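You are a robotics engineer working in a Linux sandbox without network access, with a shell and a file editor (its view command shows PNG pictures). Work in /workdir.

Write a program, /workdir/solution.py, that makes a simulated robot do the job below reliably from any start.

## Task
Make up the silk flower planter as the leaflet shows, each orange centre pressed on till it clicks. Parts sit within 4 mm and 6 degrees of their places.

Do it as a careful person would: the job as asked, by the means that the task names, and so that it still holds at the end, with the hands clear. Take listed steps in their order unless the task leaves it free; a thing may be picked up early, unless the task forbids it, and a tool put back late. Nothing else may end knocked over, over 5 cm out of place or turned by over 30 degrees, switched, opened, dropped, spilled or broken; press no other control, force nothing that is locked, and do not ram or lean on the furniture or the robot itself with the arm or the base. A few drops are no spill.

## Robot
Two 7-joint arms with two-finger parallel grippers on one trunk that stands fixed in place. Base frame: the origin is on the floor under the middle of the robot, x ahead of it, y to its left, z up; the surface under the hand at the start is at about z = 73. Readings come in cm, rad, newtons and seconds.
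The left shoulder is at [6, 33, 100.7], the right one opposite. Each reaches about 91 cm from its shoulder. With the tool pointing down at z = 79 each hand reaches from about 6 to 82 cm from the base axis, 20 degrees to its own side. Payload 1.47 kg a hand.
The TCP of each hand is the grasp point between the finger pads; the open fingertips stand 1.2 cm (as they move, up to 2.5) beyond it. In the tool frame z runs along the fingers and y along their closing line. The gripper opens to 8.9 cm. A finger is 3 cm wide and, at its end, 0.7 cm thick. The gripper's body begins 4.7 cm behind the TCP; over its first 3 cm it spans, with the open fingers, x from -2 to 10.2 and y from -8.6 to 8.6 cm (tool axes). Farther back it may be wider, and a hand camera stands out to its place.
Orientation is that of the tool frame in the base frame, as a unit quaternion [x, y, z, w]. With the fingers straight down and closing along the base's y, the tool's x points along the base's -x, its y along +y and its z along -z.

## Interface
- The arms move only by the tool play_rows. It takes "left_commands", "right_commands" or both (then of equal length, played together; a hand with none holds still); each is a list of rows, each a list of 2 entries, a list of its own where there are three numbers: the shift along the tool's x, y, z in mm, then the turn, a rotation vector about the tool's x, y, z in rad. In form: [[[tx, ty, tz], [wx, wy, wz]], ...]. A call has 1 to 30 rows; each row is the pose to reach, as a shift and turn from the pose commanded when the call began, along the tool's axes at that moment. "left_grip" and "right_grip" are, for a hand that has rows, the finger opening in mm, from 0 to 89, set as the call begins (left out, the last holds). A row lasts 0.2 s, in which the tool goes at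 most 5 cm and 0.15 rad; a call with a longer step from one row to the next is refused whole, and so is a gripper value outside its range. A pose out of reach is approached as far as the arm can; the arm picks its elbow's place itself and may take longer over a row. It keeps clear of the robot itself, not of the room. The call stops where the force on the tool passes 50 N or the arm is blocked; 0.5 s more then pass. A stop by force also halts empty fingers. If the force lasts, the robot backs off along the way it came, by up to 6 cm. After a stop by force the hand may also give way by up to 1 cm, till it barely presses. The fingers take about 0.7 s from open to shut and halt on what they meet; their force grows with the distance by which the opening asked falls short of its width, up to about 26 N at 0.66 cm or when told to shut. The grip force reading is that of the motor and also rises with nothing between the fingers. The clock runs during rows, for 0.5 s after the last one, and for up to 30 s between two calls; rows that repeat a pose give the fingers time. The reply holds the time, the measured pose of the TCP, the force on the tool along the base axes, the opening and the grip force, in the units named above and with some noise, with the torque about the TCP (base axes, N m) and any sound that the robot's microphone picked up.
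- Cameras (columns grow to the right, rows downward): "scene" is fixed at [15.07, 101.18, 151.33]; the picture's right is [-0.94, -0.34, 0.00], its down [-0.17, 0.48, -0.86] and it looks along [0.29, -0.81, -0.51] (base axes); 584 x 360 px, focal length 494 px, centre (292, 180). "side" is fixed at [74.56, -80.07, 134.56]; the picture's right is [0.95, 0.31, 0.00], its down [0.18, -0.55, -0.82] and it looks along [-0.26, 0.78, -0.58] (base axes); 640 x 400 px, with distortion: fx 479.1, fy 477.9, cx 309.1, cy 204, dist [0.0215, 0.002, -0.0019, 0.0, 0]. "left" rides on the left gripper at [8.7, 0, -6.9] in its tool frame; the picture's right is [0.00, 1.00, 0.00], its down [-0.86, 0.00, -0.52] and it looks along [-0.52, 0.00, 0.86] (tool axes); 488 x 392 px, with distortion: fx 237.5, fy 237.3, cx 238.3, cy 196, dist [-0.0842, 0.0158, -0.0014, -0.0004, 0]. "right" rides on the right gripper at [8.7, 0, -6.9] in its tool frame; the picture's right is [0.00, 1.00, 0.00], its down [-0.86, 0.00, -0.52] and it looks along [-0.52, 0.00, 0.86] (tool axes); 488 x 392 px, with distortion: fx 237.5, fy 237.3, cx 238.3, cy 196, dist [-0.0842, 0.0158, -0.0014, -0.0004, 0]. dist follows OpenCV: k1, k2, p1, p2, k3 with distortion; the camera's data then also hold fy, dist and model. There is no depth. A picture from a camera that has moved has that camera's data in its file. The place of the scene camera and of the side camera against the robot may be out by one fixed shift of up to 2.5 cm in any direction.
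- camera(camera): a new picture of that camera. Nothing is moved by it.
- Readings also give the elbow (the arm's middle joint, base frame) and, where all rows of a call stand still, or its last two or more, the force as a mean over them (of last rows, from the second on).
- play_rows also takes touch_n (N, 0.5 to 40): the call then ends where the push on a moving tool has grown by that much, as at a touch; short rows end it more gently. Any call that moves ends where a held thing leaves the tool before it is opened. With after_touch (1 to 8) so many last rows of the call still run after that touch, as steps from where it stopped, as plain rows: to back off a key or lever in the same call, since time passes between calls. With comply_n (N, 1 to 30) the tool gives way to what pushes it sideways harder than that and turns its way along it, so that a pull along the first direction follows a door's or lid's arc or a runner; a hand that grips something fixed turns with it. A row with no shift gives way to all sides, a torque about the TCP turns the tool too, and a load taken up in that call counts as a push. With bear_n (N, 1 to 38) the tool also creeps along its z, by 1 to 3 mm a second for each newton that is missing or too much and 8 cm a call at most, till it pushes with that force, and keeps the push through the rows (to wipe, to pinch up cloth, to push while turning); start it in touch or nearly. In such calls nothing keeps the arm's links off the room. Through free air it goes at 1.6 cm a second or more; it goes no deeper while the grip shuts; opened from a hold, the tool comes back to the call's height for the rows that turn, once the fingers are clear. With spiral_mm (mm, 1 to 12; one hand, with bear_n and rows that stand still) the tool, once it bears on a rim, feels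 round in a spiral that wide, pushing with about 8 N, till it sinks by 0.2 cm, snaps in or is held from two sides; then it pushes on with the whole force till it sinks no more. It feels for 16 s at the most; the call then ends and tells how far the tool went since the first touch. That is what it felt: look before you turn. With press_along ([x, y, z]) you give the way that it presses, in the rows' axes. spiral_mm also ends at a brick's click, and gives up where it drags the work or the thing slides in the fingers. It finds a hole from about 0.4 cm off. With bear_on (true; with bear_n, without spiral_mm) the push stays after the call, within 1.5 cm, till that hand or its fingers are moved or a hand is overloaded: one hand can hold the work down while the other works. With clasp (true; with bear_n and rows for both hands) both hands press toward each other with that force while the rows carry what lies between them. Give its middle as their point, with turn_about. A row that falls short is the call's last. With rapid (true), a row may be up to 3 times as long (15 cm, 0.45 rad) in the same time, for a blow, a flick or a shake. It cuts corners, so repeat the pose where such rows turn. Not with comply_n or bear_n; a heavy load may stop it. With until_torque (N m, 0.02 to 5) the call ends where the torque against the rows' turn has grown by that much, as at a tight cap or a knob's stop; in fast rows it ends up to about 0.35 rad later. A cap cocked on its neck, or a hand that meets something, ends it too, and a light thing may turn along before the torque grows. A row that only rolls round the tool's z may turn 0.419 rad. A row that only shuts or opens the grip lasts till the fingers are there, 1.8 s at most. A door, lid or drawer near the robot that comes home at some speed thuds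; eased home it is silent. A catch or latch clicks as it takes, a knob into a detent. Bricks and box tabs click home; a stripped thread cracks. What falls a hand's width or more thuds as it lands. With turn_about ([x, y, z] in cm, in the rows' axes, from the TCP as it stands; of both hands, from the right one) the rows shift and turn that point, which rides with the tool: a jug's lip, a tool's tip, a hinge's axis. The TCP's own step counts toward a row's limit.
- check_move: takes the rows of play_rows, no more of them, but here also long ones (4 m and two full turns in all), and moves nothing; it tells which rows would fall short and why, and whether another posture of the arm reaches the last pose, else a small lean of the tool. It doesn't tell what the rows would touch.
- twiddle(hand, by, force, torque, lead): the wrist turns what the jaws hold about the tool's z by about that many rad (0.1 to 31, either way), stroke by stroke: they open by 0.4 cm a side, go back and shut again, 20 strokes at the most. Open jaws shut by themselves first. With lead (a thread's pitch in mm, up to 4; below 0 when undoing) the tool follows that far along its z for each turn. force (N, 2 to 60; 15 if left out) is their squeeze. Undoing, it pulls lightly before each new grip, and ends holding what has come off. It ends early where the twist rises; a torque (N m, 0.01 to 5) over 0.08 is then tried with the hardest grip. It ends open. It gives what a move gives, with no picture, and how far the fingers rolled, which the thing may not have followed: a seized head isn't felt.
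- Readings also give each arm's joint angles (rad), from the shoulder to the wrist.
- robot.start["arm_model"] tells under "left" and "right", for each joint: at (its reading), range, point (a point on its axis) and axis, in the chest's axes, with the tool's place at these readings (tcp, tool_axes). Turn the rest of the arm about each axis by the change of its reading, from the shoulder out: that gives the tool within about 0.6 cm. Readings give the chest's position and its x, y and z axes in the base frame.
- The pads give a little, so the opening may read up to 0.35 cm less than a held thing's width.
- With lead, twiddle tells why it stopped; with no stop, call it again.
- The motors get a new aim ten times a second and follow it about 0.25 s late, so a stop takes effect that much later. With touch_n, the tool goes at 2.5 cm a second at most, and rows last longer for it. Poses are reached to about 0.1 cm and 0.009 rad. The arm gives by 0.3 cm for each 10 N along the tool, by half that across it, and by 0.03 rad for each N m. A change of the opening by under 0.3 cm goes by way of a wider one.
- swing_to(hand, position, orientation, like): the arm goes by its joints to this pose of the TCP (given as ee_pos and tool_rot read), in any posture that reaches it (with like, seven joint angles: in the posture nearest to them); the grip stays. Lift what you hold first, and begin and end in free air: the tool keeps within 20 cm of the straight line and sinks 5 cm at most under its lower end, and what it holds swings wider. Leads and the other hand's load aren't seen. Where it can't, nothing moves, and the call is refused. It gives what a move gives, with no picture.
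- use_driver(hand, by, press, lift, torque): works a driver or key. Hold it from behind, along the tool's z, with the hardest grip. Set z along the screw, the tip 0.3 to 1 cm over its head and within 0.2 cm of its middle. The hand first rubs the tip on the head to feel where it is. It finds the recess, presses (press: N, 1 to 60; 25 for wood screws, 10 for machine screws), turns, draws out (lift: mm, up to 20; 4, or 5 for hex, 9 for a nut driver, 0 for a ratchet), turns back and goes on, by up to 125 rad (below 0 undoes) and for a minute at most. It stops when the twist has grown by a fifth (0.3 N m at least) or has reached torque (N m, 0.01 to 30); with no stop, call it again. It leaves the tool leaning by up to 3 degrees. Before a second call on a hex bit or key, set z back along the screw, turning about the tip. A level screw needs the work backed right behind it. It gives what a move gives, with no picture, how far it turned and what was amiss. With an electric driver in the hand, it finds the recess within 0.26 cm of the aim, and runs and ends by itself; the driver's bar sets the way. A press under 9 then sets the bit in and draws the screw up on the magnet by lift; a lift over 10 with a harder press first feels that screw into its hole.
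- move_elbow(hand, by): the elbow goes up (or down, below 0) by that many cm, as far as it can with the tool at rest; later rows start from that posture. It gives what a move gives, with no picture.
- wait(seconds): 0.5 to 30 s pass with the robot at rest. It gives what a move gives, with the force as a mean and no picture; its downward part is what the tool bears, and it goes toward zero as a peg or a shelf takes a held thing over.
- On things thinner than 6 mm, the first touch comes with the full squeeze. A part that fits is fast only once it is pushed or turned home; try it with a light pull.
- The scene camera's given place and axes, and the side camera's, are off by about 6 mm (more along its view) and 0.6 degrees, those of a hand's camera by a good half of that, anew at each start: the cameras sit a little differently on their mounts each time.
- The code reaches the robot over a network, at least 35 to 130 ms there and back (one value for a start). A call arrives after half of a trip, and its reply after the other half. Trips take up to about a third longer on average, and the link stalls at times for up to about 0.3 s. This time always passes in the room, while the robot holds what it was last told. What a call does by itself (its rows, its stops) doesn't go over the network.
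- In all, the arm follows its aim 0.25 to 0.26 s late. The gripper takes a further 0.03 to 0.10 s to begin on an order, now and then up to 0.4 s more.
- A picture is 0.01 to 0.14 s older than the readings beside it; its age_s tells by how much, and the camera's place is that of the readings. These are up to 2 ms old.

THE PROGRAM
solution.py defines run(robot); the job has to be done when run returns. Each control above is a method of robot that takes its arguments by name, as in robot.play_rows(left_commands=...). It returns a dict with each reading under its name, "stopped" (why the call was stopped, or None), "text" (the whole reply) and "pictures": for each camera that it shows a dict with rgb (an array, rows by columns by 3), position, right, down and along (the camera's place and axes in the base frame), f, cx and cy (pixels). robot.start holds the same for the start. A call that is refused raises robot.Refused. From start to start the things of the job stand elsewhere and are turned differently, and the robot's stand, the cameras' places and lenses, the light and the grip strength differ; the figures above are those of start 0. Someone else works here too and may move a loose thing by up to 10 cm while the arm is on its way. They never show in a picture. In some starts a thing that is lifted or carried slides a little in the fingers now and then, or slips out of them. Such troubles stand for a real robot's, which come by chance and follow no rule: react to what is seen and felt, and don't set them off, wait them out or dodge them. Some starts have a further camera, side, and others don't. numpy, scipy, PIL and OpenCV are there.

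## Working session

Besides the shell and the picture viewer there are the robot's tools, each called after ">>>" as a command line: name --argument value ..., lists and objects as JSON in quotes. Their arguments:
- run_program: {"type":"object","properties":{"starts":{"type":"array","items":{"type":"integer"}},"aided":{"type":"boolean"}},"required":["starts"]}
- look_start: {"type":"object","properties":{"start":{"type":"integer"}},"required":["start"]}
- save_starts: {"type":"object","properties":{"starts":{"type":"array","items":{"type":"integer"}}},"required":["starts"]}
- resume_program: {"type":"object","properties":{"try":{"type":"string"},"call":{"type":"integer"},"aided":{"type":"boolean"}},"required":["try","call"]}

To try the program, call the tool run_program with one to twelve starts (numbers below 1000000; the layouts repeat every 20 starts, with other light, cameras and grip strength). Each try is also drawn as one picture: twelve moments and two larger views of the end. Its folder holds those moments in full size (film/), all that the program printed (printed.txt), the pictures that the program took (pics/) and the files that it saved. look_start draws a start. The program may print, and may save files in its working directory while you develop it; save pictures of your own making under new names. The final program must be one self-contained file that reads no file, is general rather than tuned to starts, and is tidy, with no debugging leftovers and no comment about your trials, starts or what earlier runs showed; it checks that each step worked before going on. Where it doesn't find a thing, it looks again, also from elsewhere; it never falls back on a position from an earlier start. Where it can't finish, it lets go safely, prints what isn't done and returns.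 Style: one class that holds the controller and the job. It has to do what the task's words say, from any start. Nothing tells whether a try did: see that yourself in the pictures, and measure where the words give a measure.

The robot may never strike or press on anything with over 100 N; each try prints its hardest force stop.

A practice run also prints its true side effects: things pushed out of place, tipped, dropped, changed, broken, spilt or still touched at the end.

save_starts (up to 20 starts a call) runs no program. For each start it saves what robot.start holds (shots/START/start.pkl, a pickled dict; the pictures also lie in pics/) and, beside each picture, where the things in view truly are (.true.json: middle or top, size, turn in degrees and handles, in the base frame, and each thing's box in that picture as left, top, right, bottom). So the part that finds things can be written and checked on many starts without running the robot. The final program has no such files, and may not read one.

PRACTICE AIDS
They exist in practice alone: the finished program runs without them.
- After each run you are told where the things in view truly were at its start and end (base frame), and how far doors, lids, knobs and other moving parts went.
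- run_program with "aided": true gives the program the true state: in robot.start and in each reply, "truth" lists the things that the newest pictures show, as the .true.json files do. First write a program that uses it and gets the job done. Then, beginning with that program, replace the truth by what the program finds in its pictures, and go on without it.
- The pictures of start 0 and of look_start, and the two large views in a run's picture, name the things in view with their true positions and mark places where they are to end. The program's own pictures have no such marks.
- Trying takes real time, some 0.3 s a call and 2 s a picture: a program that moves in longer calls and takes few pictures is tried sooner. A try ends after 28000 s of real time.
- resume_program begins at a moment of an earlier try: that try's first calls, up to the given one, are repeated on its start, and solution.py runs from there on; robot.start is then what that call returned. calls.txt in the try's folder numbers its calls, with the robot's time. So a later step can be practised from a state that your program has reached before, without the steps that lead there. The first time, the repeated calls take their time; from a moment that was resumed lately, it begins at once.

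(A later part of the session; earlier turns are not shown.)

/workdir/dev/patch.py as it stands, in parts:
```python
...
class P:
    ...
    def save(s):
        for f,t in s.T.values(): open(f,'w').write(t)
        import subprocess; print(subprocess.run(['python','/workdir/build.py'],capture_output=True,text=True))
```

```bash
cd /workdir; cat src/e_plan* src/f_find*
```

```text
    # ---------------------------------------------------------------- planning

    def bulks(self, without=()):
        """The room that the planter, the rack and the parts take, as sets of corner points."""
        bulks = [self.planter.at + block(4.2, 12.5, 0, 4.8) @ spin(self.planter.yaw).T]
        bulks += [] if self.rack is None else [self.rack]
        return bulks + [part.at + KINDS[part.kind].bulk @ part.axes.T for part in self.others()
                        if all(part is not skipped for skipped in without)]

    def flowers(self):
        """The room that the finished flowers take."""
        return [np.r_[self.hole(name)[:2], self.table] + revolved((3.0, 0), (3.0, 16.3)) for name in FLOWERS]

    def footprints(self, bulks):
        """Height map of these bulks."""
        heights = np.zeros(MAP_SHAPE, np.float32)
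        for bulk in sorted(bulks, key=lambda points: points[:, 2].max()):
            corners = np.rint(16 * (bulk[:, 1::-1] - MAP_ORIGIN[::-1]) / MAP_CELL).astype(np.int32)
            cv2.fillConvexPoly(heights, cv2.convexHull(corners), bulk[:, 2].max() - self.table, shift=4)
        return heights

    @staticmethod
    def widened(heights, margin):
        size = 2 * round(margin / MAP_CELL) + 1
        return cv2.dilate(heights, cv2.getStructuringElement(cv2.MORPH_ELLIPSE, (size, size)))

    def terrain(self, without=(), extra=()):
        """Height maps of all that stands on the table, grown by each of the margins."""
        heights = np.maximum(self.clutter, self.footprints(self.bulks(without) + list(extra)))
        return [self.table + self.widened(heights + (heights > 0) * np.float32(margin / 2 - 0.1), margin) for margin in MARGINS]

    def surroundings(self, part):
        """The terrain for taking a part: without it, and without a flower that it has fallen on to."""
        return self.terrain([part] + [other for other in self.others(part) if other.hole and other.at[2] < part.at[2]
                                      and np.linalg.norm((other.at - part.at)[:2]) < 1.5])

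    @staticmethod
    def shortfall(terrain, poses, opening, room, load=None):
        """How far each pose would have to rise for the gripper and its load to keep this much room."""
        points, fingers = gripper_points(opening)
        if load is not None:
            points, fingers = np.vstack([points, load]), np.r_[fingers, np.ones(len(load), bool)]
        world = poses[:, None, :3] + points @ tool_axes(poses[:, 3:]).transpose(0, 2, 1)
        index = cells(world)
        return np.max(np.where(fingers, terrain[room][index], terrain[room + 1][index] + 0.3) - world[..., 2], axis=1)

    def best_pose(self, hand, poses, terrain, openings, lift, costs=0.0):
        """The roomiest and easiest of the poses, as (cost, pose); the hand must also reach lift above it."""
        poses = self.wound(hand, np.asarray(poses, float))
        costs = costs + abs(poses[:, 3] - 20 * SIDE[hand]) / 150
        able = self.within_reach(hand, poses) & self.within_reach(hand, raised(poses, lift))
        poses, costs = poses[able], costs[able]
        if not len(poses):
            return np.inf, None
        costs += 0.6 * np.maximum(self.stretch(hand, raised(poses, lift)) - REACH + 2, 0)
        for room, penalty in enumerate((np.inf, 2.5, 1.0)):
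            tight = np.max([self.shortfall(terrain, poses, opening, room) for opening in openings], axis=0) > 0
            costs[tight] += penalty
        return costs.min(), poses[costs.argmin()]

    @staticmethod
    def grips(kind):
        """The ways to hold an upright part: by either hand at many pitches, and a long part also by its ends.

        A leaf pair can also be taken by its nearer wing, even askew, but only to be set down elsewhere.
        Each grip tells where the foot lies in the tool's frame, and the part's yaw against the hand's.
        """
        form = KINDS[kind]
        flat = form.hold - form.low < 1.0
        holds = [Record(pitch=pitch, turn=0, width=form.width, opening=form.width + form.gap, wing=0.0,
                        aside=np.clip(pitch / 25, -0.8, 0.8) * flat, cost=abs(pitch) / (8 if flat else 14)) for pitch in PITCHES]
        if kind in LENGTHS:
            holds += [Record(**{**vars(hold), "turn": 90, "width": LENGTHS[kind], "cost": hold.cost + 3,
                                "opening": min(LENGTHS[kind] + 1.4, FULL_OPENING)}) for hold in holds]
        if kind == "leaf":
            holds = [hold for hold in holds if hold.turn or abs(hold.pitch) != 8]
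            for hold in holds:
                if hold.pitch and not hold.turn:
                    hold.aside, hold.cost = 0.35 * np.sign(hold.pitch), hold.cost + 2
            holds += [Record(pitch=pitch * end, turn=turn, width=2.4, opening=3.4 + abs(turn) / 50, wing=3.0 * end,
                             aside=0.8 * end, cost=8 + abs(turn) / 12)
                      for pitch, end, turn in product((31, 38, 45, 54), (1, -1), (0, 12, -12, 25, -25, 38, -38))]
        for hold in holds:
            cos, sin = np.cos(np.radians(hold.pitch)), np.sin(np.radians(hold.pitch))
            depth = (form.hold - form.low - (1.5 - abs(hold.aside)) * abs(sin)) / cos
            hold.foot = (np.array([hold.aside, GRIP_SHIFT, fingertip(hold.width) - depth])
                         + (hold.wing * heading(hold.turn) - form.hold * UP) @ tool_axes([0, hold.pitch, 0]))
        return [Record(**vars(hold), hand=hand, drop=form.drop) for hold in holds for hand in SIDE]

    @staticmethod
    def poses_for(grip, at, yaw=None):
        """The poses that put a gripped part's foot at this place, the part lying along the yaw if one is given."""
        yaws = np.arange(0, 360, 10) if yaw is None else yaw - grip.turn + np.array([0, 180])
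        angles = np.array([(turn, grip.pitch, 0) for turn in yaws], float)
        return np.c_[at - tool_axes(angles) @ grip.foot, angles]

    def fallen_grasps(self, part, grip):
        """Poses for taking a part that lies anyhow, and their costs: the least if it can then be turned upright."""
        form = KINDS[part.kind]
        axis = part.axes[:, 2]
        closing = part.axes[:, 0 if grip.turn else 1] if part.kind in LENGTHS else None
        turn, pitch, aside, depth = np.array(list(product(
            range(0, 360, 15), FALLEN_PITCHES, (-1.25, -0.6, 0, 0.6, 1.25), (0.2, 0.45, 0.8)))).T
        angles = np.c_[turn + (bearing(axis) if closing is None else bearing(closing) + 90), pitch, 0 * turn]
        axes = tool_axes(angles)
        askew = abs(axes[:, :, 1] @ axis) if closing is None else np.linalg.norm(np.cross(axes[:, :, 1], closing), axis=1)

        def overhang(lean):
            sin, cos = np.sin(np.radians(lean)), np.cos(np.radians(lean))
            return 1.5 * abs(sin) - aside * sin + depth * cos

        upright = upright_pitch(axis @ axes)
        release = np.clip(upright, *((-67, 67) if part.kind in PICKS else RELEASE_PITCHES))
        tilt = abs(upright - release)
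        fall = np.maximum(overhang(release) - np.where(tilt > 45, grip.width / 2, form.hold), 0)
        in_vain = tilt > (92 if part.kind in HUBS else 0)
        costs = (8 * askew + 9 * in_vain + tilt / 20 + 1.5 * fall + abs(aside) - 3 * (depth - 0.8)
                 + (abs(release) + abs(pitch)) / 40 + 3 * (part.kind == "leaf") * bool(grip.turn))
        floor = np.vstack(self.pieces(part, whole=True))[:, 2].min()
        heart = np.maximum(part.at + form.hold * axis, [-np.inf, -np.inf, floor + 0.5])
        pads = np.c_[aside, np.full_like(aside, GRIP_SHIFT), fingertip(grip.width) - depth]
        able = (askew < 0.45) & (heart[2] - overhang(pitch) > floor + 0.12)
        return np.c_[heart - np.einsum("nij,nj->ni", axes, pads), angles][able], costs[able]

    def grasp(self, part, grip, terrain):
        """The best pose for taking a part with this grip, as (cost, pose)."""
        if self.standing(part):
            poses = self.poses_for(grip, part.at, bearing(part.axes[:, 0]) if part.kind in LENGTHS else None)
            costs = grip.cost
        elif grip.pitch:
            return np.inf, None
        else:
            poses, costs = self.fallen_grasps(part, grip)
        return self.best_pose(grip.hand, poses, terrain, (grip.width, grip.opening), 3.5, costs)

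    def easiest_grip(self, part, terrain):
        """The best way to take a part, as (cost, grip)."""
        return min(((self.grasp(part, grip, terrain)[0] + 0.3 * (grip.hand != self.hand), grip) for grip in self.grips(part.kind)),
                   key=lambda way: way[0])

    def setting(self, kind, grip, hole, terrain):
        """The best pose in which a part that is held so is let go at this hole, as (cost, pose)."""
        form = KINDS[kind]
        at = np.r_[self.hole(hole)[:2], self.table + form.seat + grip.drop]
        poses = self.poses_for(grip, at, self.planter.yaw + 90 if kind in LENGTHS else None)
        lift = self.hover(kind) - at[2]
        return self.best_pose(grip.hand, poses, terrain, (grip.width, min(grip.width + 0.8, FULL_OPENING)), lift)

    def entry(self, kind):
        """Height at which a part's foot meets the hole or the stem that takes it."""
        return self.table + (PLANTER_TOP if kind in PICKS else STEM_TOP)

    def hover(self, kind):
        """Height of a part's foot from which the camera sees the hole or the flower under it."""
        return self.entry(kind) + (3.5 if kind in PICKS else 2.5)

    def built(self, hole):
        return [part for part in self.parts if part.hole == hole]

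    def loose(self, *kinds):
        return [part for part in self.others() if part.kind in kinds and not part.hole]

    # A plan names a part, a grip and the holes that the part may go to; with none, it is only set down elsewhere.

    def plan_room(self, part):
        """A plan to move away the nearest loose part of those that keep the fingers from this one."""
        near = [other for other in self.loose(*SLIP_ONS) if other is not part and other.moves < 3
                and np.linalg.norm(other.at - part.at) < 14]
        if near and np.isfinite(self.easiest_grip(part, self.terrain([part] + near))[0]):
            for other in sorted(near, key=lambda other: np.linalg.norm(other.at - part.at)):
                cost, grip = self.easiest_grip(other, self.surroundings(other))
                if np.isfinite(cost):
                    return Record(part=other, grip=grip, holes=[])
        return None

    def plan_rescue(self, kind, holes):
        """A plan for a part that has fallen: a pick goes straight to its hole, and any other is stood up first."""
        for part in self.loose(kind, *SLIP_ONS):
            if not self.standing(part):
                cost, grip = self.easiest_grip(part, self.surroundings(part))
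                plan = Record(part=part, grip=grip, holes=holes * (part.kind in PICKS)) if np.isfinite(cost) else self.plan_room(part)
                if plan:
                    return plan
        return None

    def plan_clearing(self):
        """A plan to bring forward a part that the flowers would shut in."""
        for part in self.loose(*SLIP_ONS):
            later = self.terrain([part] + self.loose("stem"), self.flowers())
            if part.moves < 3 and all(self.grasp(part, grip, later)[0] > grip.cost + 3.5 for grip in self.grips(part.kind)):
                cost, grip = self.easiest_grip(part, self.surroundings(part))
                if cost < self.easiest_grip(part, later)[0] - 1:
                    return Record(part=part, grip=grip, holes=[])
        return None

    def plan_next(self, kind, holes):
        """A plan for the hardest hole, with the part and the grip that suit it best."""
        grips = self.grips(kind)
        loose = self.loose(kind)
        taking = []
        for part in loose:
            terrain = self.surroundings(part)
            taking.append([self.grasp(part, grip, terrain)[0] + 0.3 * (grip.hand != self.hand) for grip in grips])
        plans = []
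        for hole in holes:
            terrain = self.terrain(self.built(hole))
            giving = [np.inf if grip.wing else self.setting(kind, grip, hole, terrain)[0] for grip in grips]
            detour = min(give + grip.cost for give, grip in zip(giving, grips)) + (20 if kind == "stem" else 6)
            options = [Record(cost=take + min(give, detour), part=part, grip=grip, holes=[hole] * int(give <= detour))
                       for part, costs in zip(loose, taking) if part.colour == hole or part.colour not in FLOWERS
                       for grip, take, give in zip(grips, costs, giving)]
            plans += sorted((plan for plan in options if np.isfinite(plan.cost)), key=lambda plan: plan.cost)[:1]
        if plans:
            return max(plans, key=lambda plan: (len(plan.holes), plan.cost))
        for part in loose:
            plan = self.plan_room(part)
            if plan:
                return plan
        self.shunned = {hand: [] for hand in SIDE}
        return self.lose(loose[0], "could not be taken to its place")

    def route(self, goal, opening=None):
        """Corners of a way to the goal: up, over the obstacles as low as is safe, and down. None if out of reach."""
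        hand, start = self.hand, self.pose[self.hand]
        terrain = [np.maximum(heights, self.table + 2.0) for heights in self.terrain()]
        load = None
        if self.held:
            bulk = KINDS[self.held.part.kind].bulk
            load = self.held.foot + np.vstack(np.linspace(bulk, bulk.mean(0), 4)) @ self.held.axes.T
        openings = {self.opening(), opening or self.opening()}
        ways = []
        for pulls in ((0, 0), (0, 8), (8, 0), (8, 8), (16, 16), (26, 26), (-8, -8), (-16, -16)):
            bends = [pose + np.r_[pull * heading(bearing(SHOULDER[hand] - pose[:3])), 0, 0, 0] for pose, pull in zip((start, goal), pulls)]
            way = [start]
            for corner in bends + [goal]:
                count = np.ceil(np.linalg.norm((corner - way[-1]) * [1, 1, 0, 0.2, 0.2, 0.2]) / 1.0)
                way += list(np.linspace(way[-1], corner, int(count) + 1)[1:])
            way = np.array(way + [goal] * (len(way) == 1))
            need = way[:, 2] + np.max([self.shortfall(terrain, way, min(size, FULL_OPENING), 2, load) for size in openings], axis=0)
            need = ndimage.maximum_filter1d(need, 3) + 0.6
            need[[0, -1]] = np.maximum(need[[0, -1]], [start[2], goal[2]])
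            way[:, 2] = self.arch(need)
            stretch = self.stretch(hand, way)
            strain = 20 * max(stretch.max() - REACH - 0.5, 0) + 3 * max(NEAREST - stretch.min(), 0)
            ways.append((strain + way[:, 2].max() + 0.25 * np.abs(pulls).sum(), way))
        way = min(ways, key=lambda entry: entry[0])[1]
        if self.stretch(hand, way).max() > REACH + 0.8:
            return []
        bent = np.linalg.norm(np.diff(way, 2, axis=0), axis=1) > 1e-4
        return [way[0], *way[1:-1][bent], way[-1], goal]

    @staticmethod
    def arch(heights):
        """The lowest concave line that keeps above these heights."""
        index = np.arange(len(heights))
        corners = [0]
        while corners[-1] < index[-1]:
            last = corners[-1]
            corners.append(last + 1 + np.argmax((heights[last + 1:] - heights[last]) / (index[last + 1:] - last) + 1e-9 * index[last + 1:]))
        return np.interp(index, corners, heights[corners])

    @staticmethod
    def hidden(point, eye, terrain):
        """For how long a stretch the line of sight to a point runs through other things."""
        line = np.linspace(point, eye, 50)[1:]
        return np.mean(terrain[1][cells(line)] > line[:, 2] + 0.3) * np.linalg.norm(eye - point)

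    def vantage(self, point, yaw, lean, distance, terrain, opening=FULL_OPENING, pitch=0):
        """A pose from which the working hand's camera sees the point, looking about along this yaw and lean."""
        poses, costs = [], []
        for turn, slant, extra in product((0, 15, -15, 30, -30, 50, -50, 75, -75, 110, -110, 180), (4, 16, 28, 40, 52), (0, 5, 12)):
            ray = np.sin(np.radians(slant)) * heading(yaw + turn) - np.cos(np.radians(slant)) * UP
            cost = min(self.hidden(point, point - distance * ray, terrain), 6) + abs(turn) / 30 + abs(slant - lean) / 25 + extra / 4
            for tilt in (slant - 28, slant - 18, slant - 8):
                angles = (yaw + turn, tilt, 0)
                poses.append(np.r_[point - (distance + extra) * ray - tool_axes(angles) @ CAMERA, angles])
                costs.append(cost + abs(tilt - pitch) / 40)
        return self.best_pose(self.hand, poses, terrain, (opening,), 1.0, np.array(costs))[1]

    # ---------------------------------------------------------------- lost parts

    def look(self, point, yaw, lean, distance, terrain, opening=FULL_OPENING, pitch=0):
        """A list with one picture of the point, or an empty one if the arm gets to no place for it."""
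        for _ in range(3):
            pose = self.vantage(point, yaw, lean, distance, terrain, opening or self.opening(), pitch)
            if pose is not None and self.try_travel(pose, opening):
                return [self.photograph()]
        return []

    def use_nearer(self, point):
        """Changes hands if the point lies well on the other's side."""
        self.use("left" if point[1] > 10 else "right" if point[1] < -10 else self.hand)

    def blobs(self, part, views):
        """Clouds of points at which the views show the part's colour and nothing known accounts for it."""
        for view in views:
            known = self.outline(Record(view=view, low=0, zoom=1, seen=view.open), self.lookalikes(part))
            view.masks["stray"] = self.mask(view, part.colour) * (1 - cv2.dilate(known, np.ones((7, 7), np.uint8)))
        heights = np.arange(0.4, 17, 0.5)
        score = np.stack([self.votes(views, "stray", height) - self.votes(views, "table", height) for height in heights], -1)
        score[self.stains[part.colour] | (self.clutter > 8)] = 0
        labels, _ = ndimage.label(score > 1.5, np.ones((3, 3, 3)))
        blobs = []
        for label, box in enumerate(ndimage.find_objects(labels), 1):
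            values = score[box] * (labels[box] == label)
            index = np.argwhere(values > 0.7 * values.max()) + [side.start for side in box]
            if len(index) > 7:
                points = np.c_[index[:, :2] * MAP_CELL + MAP_ORIGIN, self.table + heights[index[:, 2]]]
                blobs.append((values.max() ** 2 * min(len(index), 60), points))
        return [points for _, points in sorted(blobs, key=lambda blob: -blob[0])]

    def resting_ways(self, part, blob):
        """Copies of the part where the blob is, in all the ways that it could have come to rest there."""
        form = KINDS[part.kind]
        middle = blob.mean(0)
        longest = np.linalg.eigh(np.cov(blob.T))[1][:, 2]
        along, slope = bearing(longest), np.degrees(np.arcsin(longest[2]))
        tilts = (70, -70) if part.kind in HUBS else (90, -90)
        turns = [(along, 0, 0), (along, 0, 180)]
        if part.kind == "stem":
            turns += [(along + 90, 0, tilt - lean) for tilt in tilts for lean in (0, slope)]
        elif part.kind in LENGTHS:
            turns += [(along, 0, tilt) for tilt in tilts] + [(along, -slope, tilt) for tilt in range(0, 360, 45) if abs(slope) > 10]
        else:
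            turns += product(range(0, 180, 45), [0], tilts)
        heart = UP * (5.2 if part.kind == "stem" else 0.85 * form.level if part.kind in HUBS else form.level)
        over_planter = np.all(abs((middle - self.planter.at) @ spin(self.planter.yaw)) < [4.5, 12.8, 20])
        ways = []
        for axes in Rotation.from_euler("ZYX", turns, degrees=True).as_matrix():
            lowest = (np.vstack(form.shape + [np.zeros((1, 3))]) @ axes.T)[:, 2].min()
            at = middle - axes @ heart
            levels = [self.table + PLANTER_TOP * over_planter - lowest]
            if abs(at[2] - levels[0]) > 1.0:
                levels.append(max(at[2], self.table - lowest))
            for level in levels:
                ways.append(Record(**{**vars(part), "at": np.r_[at[:2], level], "axes": axes, "hole": None}))
        for hole in HOLES:
            if np.linalg.norm((middle - self.hole(hole))[:2]) < 1.5:
                at = np.r_[self.hole(hole)[:2], self.table + form.seat]
                ways.append(Record(**{**vars(part), "at": at, "axes": spin(along), "hole": hole}))
        return ways

    def fit_freely(self, part, way, views, tilting):
        """Fits a way of resting to the views: its place and yaw, or its height and tilt as well."""
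        form = KINDS[part.kind]
        heart = way.at + form.level * way.axes[:, 2]
        body = np.vstack(form.shape + [np.zeros((1, 3))])

        def pose(values):
            x, y, yaw, z, *tilt = np.r_[values, np.zeros(3)][:6]
            axes = Rotation.from_rotvec(0.35 * np.r_[tilt, 0]).as_matrix() @ spin(20 * yaw) @ way.axes
            at = heart + [x, y, z] - form.level * axes[:, 2]
            return at + UP * max(self.table - (at + body @ axes.T)[:, 2].min(), 0), axes

        best, overlaps = self.fit(part, views, lambda values: self.pieces(way, *pose(values), whole=True),
                                  [0.5] * (6 if tilting else 3), 2.0)
        at, axes = pose(best)
        return Record(**{**vars(way), "at": at, "axes": axes, "overlap": overlaps.mean()})

    def recognise(self, part, blob, views):
        """Works out from close views how the part lies where the blob is. Returns a copy of it lying so."""
        blob = min(self.blobs(part, views) + [blob + 3 * UP], key=lambda near: np.linalg.norm(near.mean(0) - blob.mean(0)))
        ways = sorted((self.fit_freely(part, way, views, False) for way in self.resting_ways(part, blob)),
                      key=lambda way: -way.overlap)
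        tilted = max((self.fit_freely(part, way, views, True) for way in ways[:3]), key=lambda way: way.overlap)
        tilted = self.fit_freely(part, tilted, views, True)
        tilted.hole = None
        level = max((way for way in ways if abs(way.axes[2, 2]) > 0.99), key=lambda way: way.overlap)
        log('  WAYS', [(round(float(np.degrees(np.arccos(np.clip(w.axes[2, 2], -1, 1))))), round(float(w.at[2] - self.table), 1), w.hole, round(float(w.overlap), 2)) for w in ways[:4] + [level, tilted]])  #D
        return level if level.overlap > tilted.overlap - 0.04 else tilted

    def locate(self, part):
        """Looks for a lost part in ever wider circles, and notes where and how it lies."""
        views, tried, best = [], [], Record(overlap=0)
        for reach, yaws in ((0, (20, 90, 170)), (14, (0, 90, 180, 270)), (30, range(30, 360, 60))):
            terrain = self.terrain()
            for yaw in yaws:
                point = np.clip(part.at + reach * heading(yaw), [32, -48, self.table + 2], [78, 48, self.table + 2])
                self.use_nearer(point)
                views += self.look(point, yaw * SIDE[self.hand], 24, 30, terrain)
            for blob in self.blobs(part, views)[:3]:
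                spot = blob.mean(0)
                if best.overlap > 0.66 or any(np.linalg.norm(spot - other) < 1.5 for other in tried):
                    continue
                tried.append(spot)
                self.use_nearer(spot)
                close = [view for yaw in (10, 100, 190) for view in
                         self.look(spot, yaw * SIDE[self.hand], 38, 22 if part.kind in PICKS else 17, self.terrain())]
                log('  BLOB', part.kind, spot.round(1), len(blob), len(close))  #D
                dump('examine', job=self, part=part, blob=blob, n=len(close))  #D
                if len(close) > 1:
                    found = self.recognise(part, blob, close)
                    best = max(best, found, key=lambda way: way.overlap)
                    self.clutter = np.minimum(self.clutter, self.skyline(close))
            if best.overlap > 0.5:
                suits = best.hole in self.open_holes(part.kind) and part.colour in (best.hole, "green", "red")
                part.at, part.axes, part.hole, part.lost = best.at, best.axes, best.hole if suits else None, False
                log('  FOUND', part.kind, part.at.round(1), 'tilt', round(np.degrees(np.arccos(np.clip(part.axes[2, 2], -1, 1)))), part.hole, round(best.overlap, 2), 'TRUE', nearest(self, part))  #D
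                return
        raise RuntimeError(f"the {part.colour} {part.kind} is lost")
```

```bash
cd /workdir; cat src/g_hand* src/h_job*
```

```text
    # ---------------------------------------------------------------- handling

    def foot(self):
        """Where the held part's foot is."""
        at, axes = self.tool(self.hand)
        return at + axes @ self.held.foot

    def lose(self, part, reason):
        part.lost, part.hole = True, None
        raise RuntimeError(f"the {part.colour} {part.kind} {reason}")

    def check_hold(self):
        """Makes sure that what the hand took is still in its fingers."""
        if self.held and self.opening() < 0.5 * self.held.width:
            part = self.held.part
            part.at, self.held = self.foot(), None
            self.lose(part, "slipped out of the fingers")

    def shifted(self):
        """Whether the fingers' opening tells that the held part has turned in them."""
        self.check_hold()
        return abs(self.opening() - self.held.width) > (0.45 if self.held.part.kind == "leaf" else 0.13)

    def inspect(self, part, grip, yaw):
        """Looks at a standing part from near by and notes just where it is."""
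        form = KINDS[part.kind]
        tall = part.kind == "stem"
        views = self.look(part.at + form.level * UP, yaw + 45 * SIDE[self.hand] * tall, 24, 17 + 4 * tall,
                          self.terrain(), max(grip.opening, 5.0), grip.pitch)
        if views:
            seen = self.measure(part, views)
            log('  inspect', part.kind, (seen.at - part.at).round(2), round(wrapped(bearing(seen.axes[:, 0]) - bearing(part.axes[:, 0])), 1), round(seen.overlap, 2))  #D
            if seen.overlap < (0.4 if part.moves > 3 or tall else 0.6):
                part.moves += 1
                self.lose(part, "is not where it was")
            part.at, part.axes = seen.at, seen.axes

    def pick(self, part, grip):
        """Takes a part up."""
        self.use(grip.hand)
        terrain = self.surroundings(part)
        if self.standing(part):
            self.inspect(part, grip, self.grasp(part, grip, terrain)[1][3])
        cost, pose = self.grasp(part, grip, terrain)
        if not np.isfinite(cost):
            raise RuntimeError(f"there is no room for the fingers at the {part.kind}")
        log('  grasp', pose.round(1), round(cost, 1))  #D
        top = np.vstack(self.pieces(part, whole=True))[:, 2].max()
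        above = raised(pose, max(top + 1.0 - pose[2] + fingertip(grip.width), 1.5))
        self.travel(above, grip.opening, [pose])
        self.settle(above)
        there = self.slide(pose, 0.35, touch=4)
        if there:
            self.settle(pose)
            there = self.set_fingers(0)
        if not there or abs(self.opening() - grip.width) > 0.42:
            log('  BAD GRASP', there, self.opening())  #D
            if not there or self.opening() > 0.2:
                self.shunned[self.hand].append(pose)
            self.set_fingers(grip.opening)
            self.slide(above)
            self.lose(part, "could not be gripped")
        at, axes = self.tool(self.hand)
        foot = (part.at - at) @ axes * [1, 0, 1] + [0, GRIP_SHIFT, 0]
        axes = tool_axes(pose[3:]).T @ part.axes
        form = KINDS[part.kind]
        low = min(([x, 0, fingertip(grip.width)] - foot) @ axes[:, 2] for x in (-1.5, 1.5))
        self.held = Record(part=part, hand=self.hand, foot=foot, axes=axes, pitch=upright_pitch(axes[:, 2]), turn=grip.turn * (not grip.wing),
                           width=self.opening(), opening=grip.opening, sure=self.standing(part),
                           drop=max(form.drop, PLANTER_TOP + 0.5 - form.seat - low))
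        self.slide(raised(pose, 3.0), 0.8)
        self.check_hold()

    def let_go(self, hole=None, wider=0.8):
        """Opens the fingers and lifts them clear of the part."""
        held = self.held
        part, form = held.part, KINDS[held.part.kind]
        at, axes = self.tool(self.hand)
        top = max((at + (held.foot + form.bulk @ held.axes.T) @ axes.T)[:, 2].max(), self.entry(part.kind) if hole else 0)
        part.at = np.r_[self.foot()[:2], self.table + (form.seat if hole else 0)]
        part.axes, part.hole = spin(self.pose[self.hand][3] + held.turn), hole
        self.held = None
        self.set_fingers(min(held.width + wider, FULL_OPENING))
        self.slide(raised(self.pose[self.hand], max(top + 1.2 + fingertip(held.width) - at[2], 2.0)), 1.0)

    def release_pitch(self):
        """The pitch at which to put the held part down: upright if the hand can lean so far.

        Else a flat part is tipped far enough to fall on to its foot, and a tall one is laid on its side.
        """
        pitch = self.held.pitch
        utmost = np.clip(pitch, *RELEASE_PITCHES)
        if utmost == pitch or self.held.part.kind in HUBS:
            return utmost
        return np.clip(pitch - 90 * np.sign(pitch), min(FALLEN_PITCHES), max(FALLEN_PITCHES))

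    def resting_pose(self, pitch, rise):
        """A pose that has the held part over a roomy spot near the planter, best where both hands can take it again."""
        held = self.held
        part, form = held.part, KINDS[held.part.kind]
        body = (held.foot + form.bulk @ held.axes.T) @ tool_axes([0, pitch, 0]).T
        base = np.r_[(body.max(0) + body.min(0))[:2] / 2, body[:, 2].min()]
        hold = Record(pitch=pitch, foot=base @ tool_axes([0, pitch, 0]))
        level = [np.zeros(MAP_SHAPE)] * 2
        rise += max(self.shortfall(level, self.poses_for(hold, np.zeros(3))[:1], held.opening, 0)[0], 0) + 0.1
        terrain = self.terrain(extra=self.flowers())
        room = ndimage.distance_transform_edt(self.bare & (terrain[0] <= self.table + 0.01)) * MAP_CELL
        spots = np.array([(x, y, self.table) for x in np.arange(27, self.planter.at[0], 1.5) for y in np.arange(-39, 40, 1.5)])
        spots = spots[room[cells(spots)] > np.linalg.norm((body - base)[:, :2], axis=1).max() + 0.5]
        spots = spots[np.linalg.norm(spots - part.at, axis=1) > 4]
        worth = np.minimum(room[cells(spots)], 7.0 if pitch == held.pitch else 10.0)
        worth -= 0.1 * np.linalg.norm(spots[:, :2] - [self.planter.at[0] - 16, 0], axis=1)
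        lying = pitch != held.pitch and part.kind not in HUBS
        grips = [grip for grip in self.grips(part.kind) if not grip.pitch and (lying or not grip.turn)]
        options = []
        for index in np.argsort(-worth)[:400:2]:
            poses = self.poses_for(hold, spots[index] + rise * UP)
            cost, pose = self.best_pose(self.hand, poses, terrain, (held.width, held.opening), 3.5)
            if np.isfinite(cost) and len(options) < 60:
                axes = tool_axes(pose[3:])
                there = Record(kind=part.kind, hole=None, at=pose[:3] + axes @ held.foot if lying else spots[index],
                               axes=axes @ held.axes if lying else spin(pose[3] + held.turn))
                again = [min(self.grasp(there, grip, terrain)[0], 20 if lying else 6) for grip in grips]
                options.append((cost - worth[index] + (min(again) if lying else sum(again)), pose))
        return min(options, key=lambda option: option[0])[1] if options else None

    def set_down(self):
        """Puts the held part on the table, as upright as the hand can turn it."""
        held = self.held
        pitch = self.release_pitch()
        for rise in (0, 1.5, 3.0):
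            pose = self.resting_pose(pitch, rise)
            if pose is not None:
                break
        else:
            raise RuntimeError(f"there is no room to set the {held.part.kind} down")
        log('  set down', pose.round(1), 'part pitch', round(held.pitch), 'rise', round(rise, 1))  #D
        self.travel(raised(pose, 1.2), then=[pose])
        self.slide(raised(pose, -0.4), 0.1, touch=2.5)
        self.check_hold()
        self.let_go(wider=0.8 if pitch == held.pitch else 2.5)
        held.part.moves += 1
        held.part.lost = not held.sure or rise > 0

    def feel_in(self, pose, target):
        """Lowers the held part to the pose, or so far in that it will sink home by itself. Returns whether it did.

        Each touch short of that tells where the opening is not, and on a hole's chamfer, how far off it is.
        """
        kind = self.held.part.kind
        form = KINDS[kind]
        rest = self.table + form.seat + self.held.drop
        grid = np.stack(np.meshgrid(*[np.arange(-0.7, 0.71, 0.025)] * 2, indexing="ij"), -1)
        prior = np.exp(-np.linalg.norm(grid @ spin(pose[3])[:2, :2] / [0.15, 0.1], axis=-1))
        catch = 0.08 if kind in PICKS else 0.14
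        level, shoulder, misses = self.entry(kind), self.table + STEM_SHOULDER, []
        threaded = shoulder - 0.6 if kind == "leaf" else level - (2.2 if kind in PICKS else 0.8)
        self.heard = ""
        for _ in range(16 if kind in PICKS else 10):
            belief = prior.copy()
            if misses:
                off = np.array([np.linalg.norm(grid - miss[:2], axis=-1) for miss in misses])
                belief *= np.prod(1 - 0.9 * np.exp(-(off / catch) ** 4), axis=0)
                if kind in PICKS:
                    rims = np.array(misses)[:, 2, None, None] + np.maximum(0.35 - off, 0)
                    belief *= np.prod(0.05 + np.exp(-0.5 * ((rims - rims.mean(0)) / 0.06) ** 2), axis=0)
            shift = grid[np.unravel_index(ndimage.gaussian_filter(belief, 0.7 * catch / 0.025).argmax(), belief.shape)]
            trial = pose + np.r_[shift, 0, 0, 0, 0]
            self.settle(raised(trial, level - rest + 0.45))
            if kind == "leaf" and level == self.entry(kind) and self.slide(raised(trial, shoulder - rest + 0.45), 0.15, touch=2.5):
                level, catch, misses = shoulder, 0.1, []
                self.settle(raised(trial, level - rest + 0.45))
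            if not self.reading["stopped"]:
                self.slide(raised(trial, -0.3 * (not self.held.drop)), 0.12, touch=5 if kind in PICKS else 2.5)
            foot = self.foot()
            log('  probe', shift.round(2), 'foot', (foot - target)[:2].round(2), 'over seat', round(foot[2] - rest, 2), 'over entry', round(foot[2] - self.entry(kind), 2), self.heard)  #D
            if kind == "centre" and foot[2] < level - 0.25 and self.press_home(trial):
                return True
            self.check_hold()
            if kind != "centre" and foot[2] < threaded:
                return True
            if foot[2] < level - 0.8:
                catch, level, misses = 0.08, foot[2], []
            misses.append(np.r_[(foot - target)[:2], foot[2]])
            self.slide(raised(self.pose[self.hand], 0.5))
            if self.shifted():
                break
        self.slide(raised(trial, self.entry(kind) - rest + 1.5), 0.5)
        self.check_hold()
        return False

    def press_home(self, pose):
        """Presses the held centre down, harder each time and at last with a higher grip. Returns whether it clicked."""
        for force in (12, 17, 22, 22):
            if "snap" in self.heard:
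                break
            self.slide(raised(pose, -0.9), 0.06, touch=force)
            log('  push', force, round(self.foot()[2] - self.table - KINDS["centre"].seat, 2), self.heard)  #D
            if "snap" not in self.heard:
                self.slide(raised(pose, 0.05))
                if force > 20 and self.foot()[2] < self.entry("centre"):
                    self.set_fingers(self.held.width + 0.6)
                    self.slide(raised(pose, 0.2))
                    self.set_fingers(0)
        return "snap" in self.heard

    def follow_planter(self):
        """Looks whether the planter still stands where it did, and if not, takes up its new place."""
        terrain = self.terrain(extra=[self.planter.at + revolved((16, 0), (16, 17))])
        top = self.planter.at + PLANTER_TOP * UP
        views = [view for yaw in (0, 60) for view in self.look(top, yaw * SIDE[self.hand], 24, 36, terrain, None)]
        for at, across in self.mossy(views):
            turn = wrapped(across - self.planter.yaw, 180)
            if 0.8 < np.linalg.norm(at - self.planter.at) + abs(turn) / 5 < 25:
                log('  PLANTER MOVED', (at - self.planter.at).round(1), round(turn, 1))  #D
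                for part in self.parts:
                    if part.hole:
                        part.at, part.axes = at + spin(turn) @ (part.at - self.planter.at), spin(turn) @ part.axes
                self.planter = Record(at=at, yaw=self.planter.yaw + turn)
                return True
        return False

    def install(self, holes, doubting=True):
        """Puts the held part in the one of these holes that it reaches best, or leaves it in the hand."""
        held = self.held
        kind, form = held.part.kind, KINDS[held.part.kind]
        settings = [(*self.setting(kind, held, hole, self.terrain(self.built(hole))), hole) for hole in holes]
        cost, pose, hole = min(settings, key=lambda setting: setting[0])
        if not np.isfinite(cost) or abs(held.pitch) > 70:
            return
        log('  setting', hole, pose.round(1), round(cost, 1))  #D
        self.travel(raised(pose, self.hover(kind) - self.table - form.seat - held.drop), then=[pose])
        if self.shifted():
            raise RuntimeError(f"the {kind} has shifted in the fingers")
        view = self.photograph()
        dump('hover', part=held.part, job=self)  #D
        if kind in PICKS:
            target, unround = self.round_middle(view, self.hole(hole), 0.6, 1.15, 0.45)
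            there = unround < 0.3
            log('  ring', (target - self.hole(hole)).round(2), round(unround, 2))  #D
        else:
            under = sorted(self.built(hole), key=lambda part: part.at[2])
            target, there = under[0].at, self.shows(under[-1], view)
        if not there and doubting:
            log('  DOUBT')  #D
            self.follow_planter()
            return self.install(holes, False)
        target = target if there or kind not in PICKS else self.hole(hole)
        pose[:2] += (target - self.hole(hole))[:2]
        if kind in HUBS:
            guess = self.foot() + HUBS[kind][0] * UP
            middle, unround = self.round_middle(view, guess, *HUBS[kind][1:], 0.3)
            log('  hub', ((middle - guess) @ spin(pose[3])).round(2), round(unround, 2), 'w', self.opening())  #D
            slip = (middle - guess) * (unround < 0.3)
            if kind == "leaf" and unround < 0.55:
                slip = 0.8 * heading(pose[3]) * ((middle - guess) @ heading(pose[3]))
            held.foot = held.foot + slip @ self.tool(self.hand)[1]
            pose[:3] -= slip
        if not self.feel_in(pose, target):
            held.sure = False
            raise RuntimeError(f"the {kind} would not go into its place")
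        self.let_go(hole)
        held.part.at[:2], held.part.moves = target[:2], 0
        self.shunned = {hand: [] for hand in SIDE}
        truth(self, hole)  #D
        dump('after', part=held.part, job=self)  #D

    def straighten(self, part, error):
        """Turns a leaf pair or the bow into line with the planter by pushing on its wings with the open fingers."""
        away = wrapped(self.planter.yaw, 180)
        level, half_width = WING_EDGES[part.kind]
        opening, back = (5.2, 2.6) if abs(error) < 25 else (3.4, 4.2)
        edge = part.at + level * UP - (half_width + back) * heading(away)
        poses = []
        for pitch in (45, -45, 52, -52, 38, -38):
            angles = (away + 180 * (pitch < 0), pitch, 0)
            end = [np.sign(pitch) * 1.5 - 0.6 / np.sin(np.radians(pitch)), 0, fingertip(opening)]
            poses.append(np.r_[edge - tool_axes(angles) @ end, angles])
        terrain = self.terrain([part])
        ways = [(*self.best_pose(hand, poses, terrain, (opening,), 3.0, np.arange(6) // 2 + 0.5 * (hand != self.hand)), hand)
                for hand in SIDE]
        cost, start, hand = min(ways, key=lambda way: way[0])
        part.moves += 1
        log('  STRAIGHTEN', part.kind, part.hole, round(error, 1), hand, start, round(cost, 1))  #D
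        if not np.isfinite(cost):
            return
        self.use(hand)
        forward, sideways = np.r_[heading(away), 0, 0, 0], np.r_[heading(away + 90), 0, 0, 0]
        self.travel(raised(start, 1.5), opening, [start])
        self.slide(start, 0.4, touch=2.5)
        if abs(error) < 55:
            self.settle(start + 0.3 * forward)
            self.slide(start + (back + 0.12) * forward, 0.12, touch=2.5)
        elif self.slide(start + (back - 1.4) * forward, 0.2, touch=2.5):
            self.slide(start + (back - 1.4) * forward - 4.5 * np.sign(error) * sideways, 0.2, touch=2.5)
        self.slide(self.pose[hand] - back * forward, 0.5)
        self.slide(raised(self.pose[hand], 2.0))

    # ---------------------------------------------------------------- the job

    def open_holes(self, kind):
        """The holes that still lack a part of this kind."""
        return [hole for hole in (["bow"] if kind == "bow" else FLOWERS) if all(part.kind != kind for part in self.built(hole))]

    def fetch(self, kind):
        """Brings one part of a kind to its place, or does what has to come before that."""
        holes = self.open_holes(kind)
        plan = self.plan_rescue(kind, holes) or kind in ("bow", "stem", "leaf") and self.plan_clearing() or self.plan_next(kind, holes)
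        log('PLAN', plan.part.kind, plan.holes, plan.part.at.round(1), plan.grip.hand, plan.grip.pitch, plan.grip.turn)  #D
        self.pick(plan.part, plan.grip)
        if plan.holes:
            self.install(plan.holes)

    def review(self, kind):
        """Looks the planter over after a step and straightens one thing that has turned. Returns whether all was well."""
        views = self.look(self.planter.at + 8 * UP, wrapped(self.planter.yaw, 180), 20 if kind in ("bow", "stem", "leaf") else 38,
                          27, self.terrain())
        for part in self.parts * len(views):
            if part.hole and part.kind == kind != "centre" and part.moves < 2 and not self.shows(part, views[0]):
                part.moves += 1
                self.lose(part, "is not in its place")
            if part.hole and part.kind in LENGTHS:
                seen = max((self.measure(part, views, 1.5, turn) for turn in (0, 45, 90, 135)), key=lambda seen: seen.overlap)
                error = wrapped(bearing(seen.axes[:, 0]) - self.planter.yaw - 90, 180)
                log('  review', part.kind, part.hole, round(error, 1), round(seen.overlap, 2), 'TRUE', nearest(self, part))  #D
                if seen.overlap > 0.5:
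                    part.axes = seen.axes
                    if abs(error) > 3 and part.moves < 4:
                        self.straighten(part, error)
                        return False
        return True

    def do_step(self, kind):
        """Puts all parts of a kind in their places, and goes on from each mishap till one keeps coming back."""
        mishaps = Counter()
        for _ in range(80):
            lost = [part for part in self.parts if part.lost]
            try:
                if self.held:
                    self.set_down()
                elif lost:
                    self.locate(lost[0])
                elif self.open_holes(kind):
                    self.fetch(kind)
                elif self.review(kind):
                    return
            except (RuntimeError, self.robot.Refused) as mishap:
                log('MISHAP', mishap)  #D
                mishaps[str(mishap)] += 3 if "is lost" in str(mishap) else 1
                if mishaps[str(mishap)] > 5:
                    raise RuntimeError(mishap) from None
        raise RuntimeError(f"the {kind} step did not come to an end")

    def leave(self):
        """Puts down what the hand may still hold and takes the hand clear."""
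        if self.held:
            try:
                self.set_down()
            except RuntimeError:
                self.slide(raised(self.pose[self.hand], self.table - self.foot()[2]), 0.3, touch=3)
                self.let_go()
        self.park()

    def make_up(self):
        steps = list(KINDS)
        try:
            self.survey()
            dump('survey', job=self)  #D
            while steps:
                self.do_step(steps[0])
                steps.pop(0)
            print("The planter is made up.")
        except (RuntimeError, self.robot.Refused) as trouble:
            print(f"Stopped because {trouble}. Steps not done: {', '.join(steps)}.")
        final(self)  #D
        try:
            self.leave()
        except (RuntimeError, self.robot.Refused) as trouble:
            print(f"The hand could not be parked: {trouble}.")


def run(robot):
    robot = debug(robot)  #D
    PlanterMaker(robot).make_up()
```

```bash
cd /workdir; cat dev/pic.py; ls runs | tail -15; python dev/pic.py 2 2 100,60,390,340 018_start393 50 62; cp tmp/a.png tmp/b.png; python dev/pic.py 1 2 100,60,390,340 018_start526 28;  cp tmp/a.png tmp/c.png; python dev/pic.py 1 2 100,60,390,340 018_start542 27; python -c "
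from PIL import Image
ims=[Image.open(f'/workdir/tmp/{n}.png') for n in 'bca']
W=ims[0].width; o=Image.new('RGB',(W,ims[0].height+ims[1].height)); o.paste(ims[0],(0,0)); o.paste(ims[1],(0,ims[0].height)); o.paste(ims[2],(W//2,ims[0].height)); o.save('/workdir/tmp/a.png')"
```

```text
"""python dev/pic.py RUN ncols zoom x0,y0,x1,y1 pic pic ...  -> tmp/a.png"""
import sys; sys.path.insert(0,'/workdir/dev')
from vis import *; from rec import load
import glob
def pics(run):
    return [r['pictures'][kw['camera']] for n,name,kw,r in load(run) if name=='camera']
def R(s): return sorted(glob.glob(f'/workdir/runs/*{s}'))[-1]
if __name__=='__main__':
    n=int(sys.argv[1]); z=float(sys.argv[2]); b=[int(v) for v in sys.argv[3].split(',')]; ims=[]
    for a in sys.argv[4:]:
        if 'start' in a: P=pics(R(a)); continue
        im=P[int(a)]['rgb'][b[1]:b[3],b[0]:b[2]]; im=cv2.resize(im,None,fx=z,fy=z,interpolation=cv2.INTER_CUBIC); cv2.putText(im,a,(3,14),0,0.5,(255,255,255)); ims.append(im)
    save('/workdir/tmp/a.png',tile(ims,n).astype(np.float32),0.75)
017_start11
017_start2
018_start329
018_start350
018_start371
018_start393
018_start439
018_start465
018_start507
018_start526
018_start542
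018_start561
018_start574
018_start592
019_start0
```

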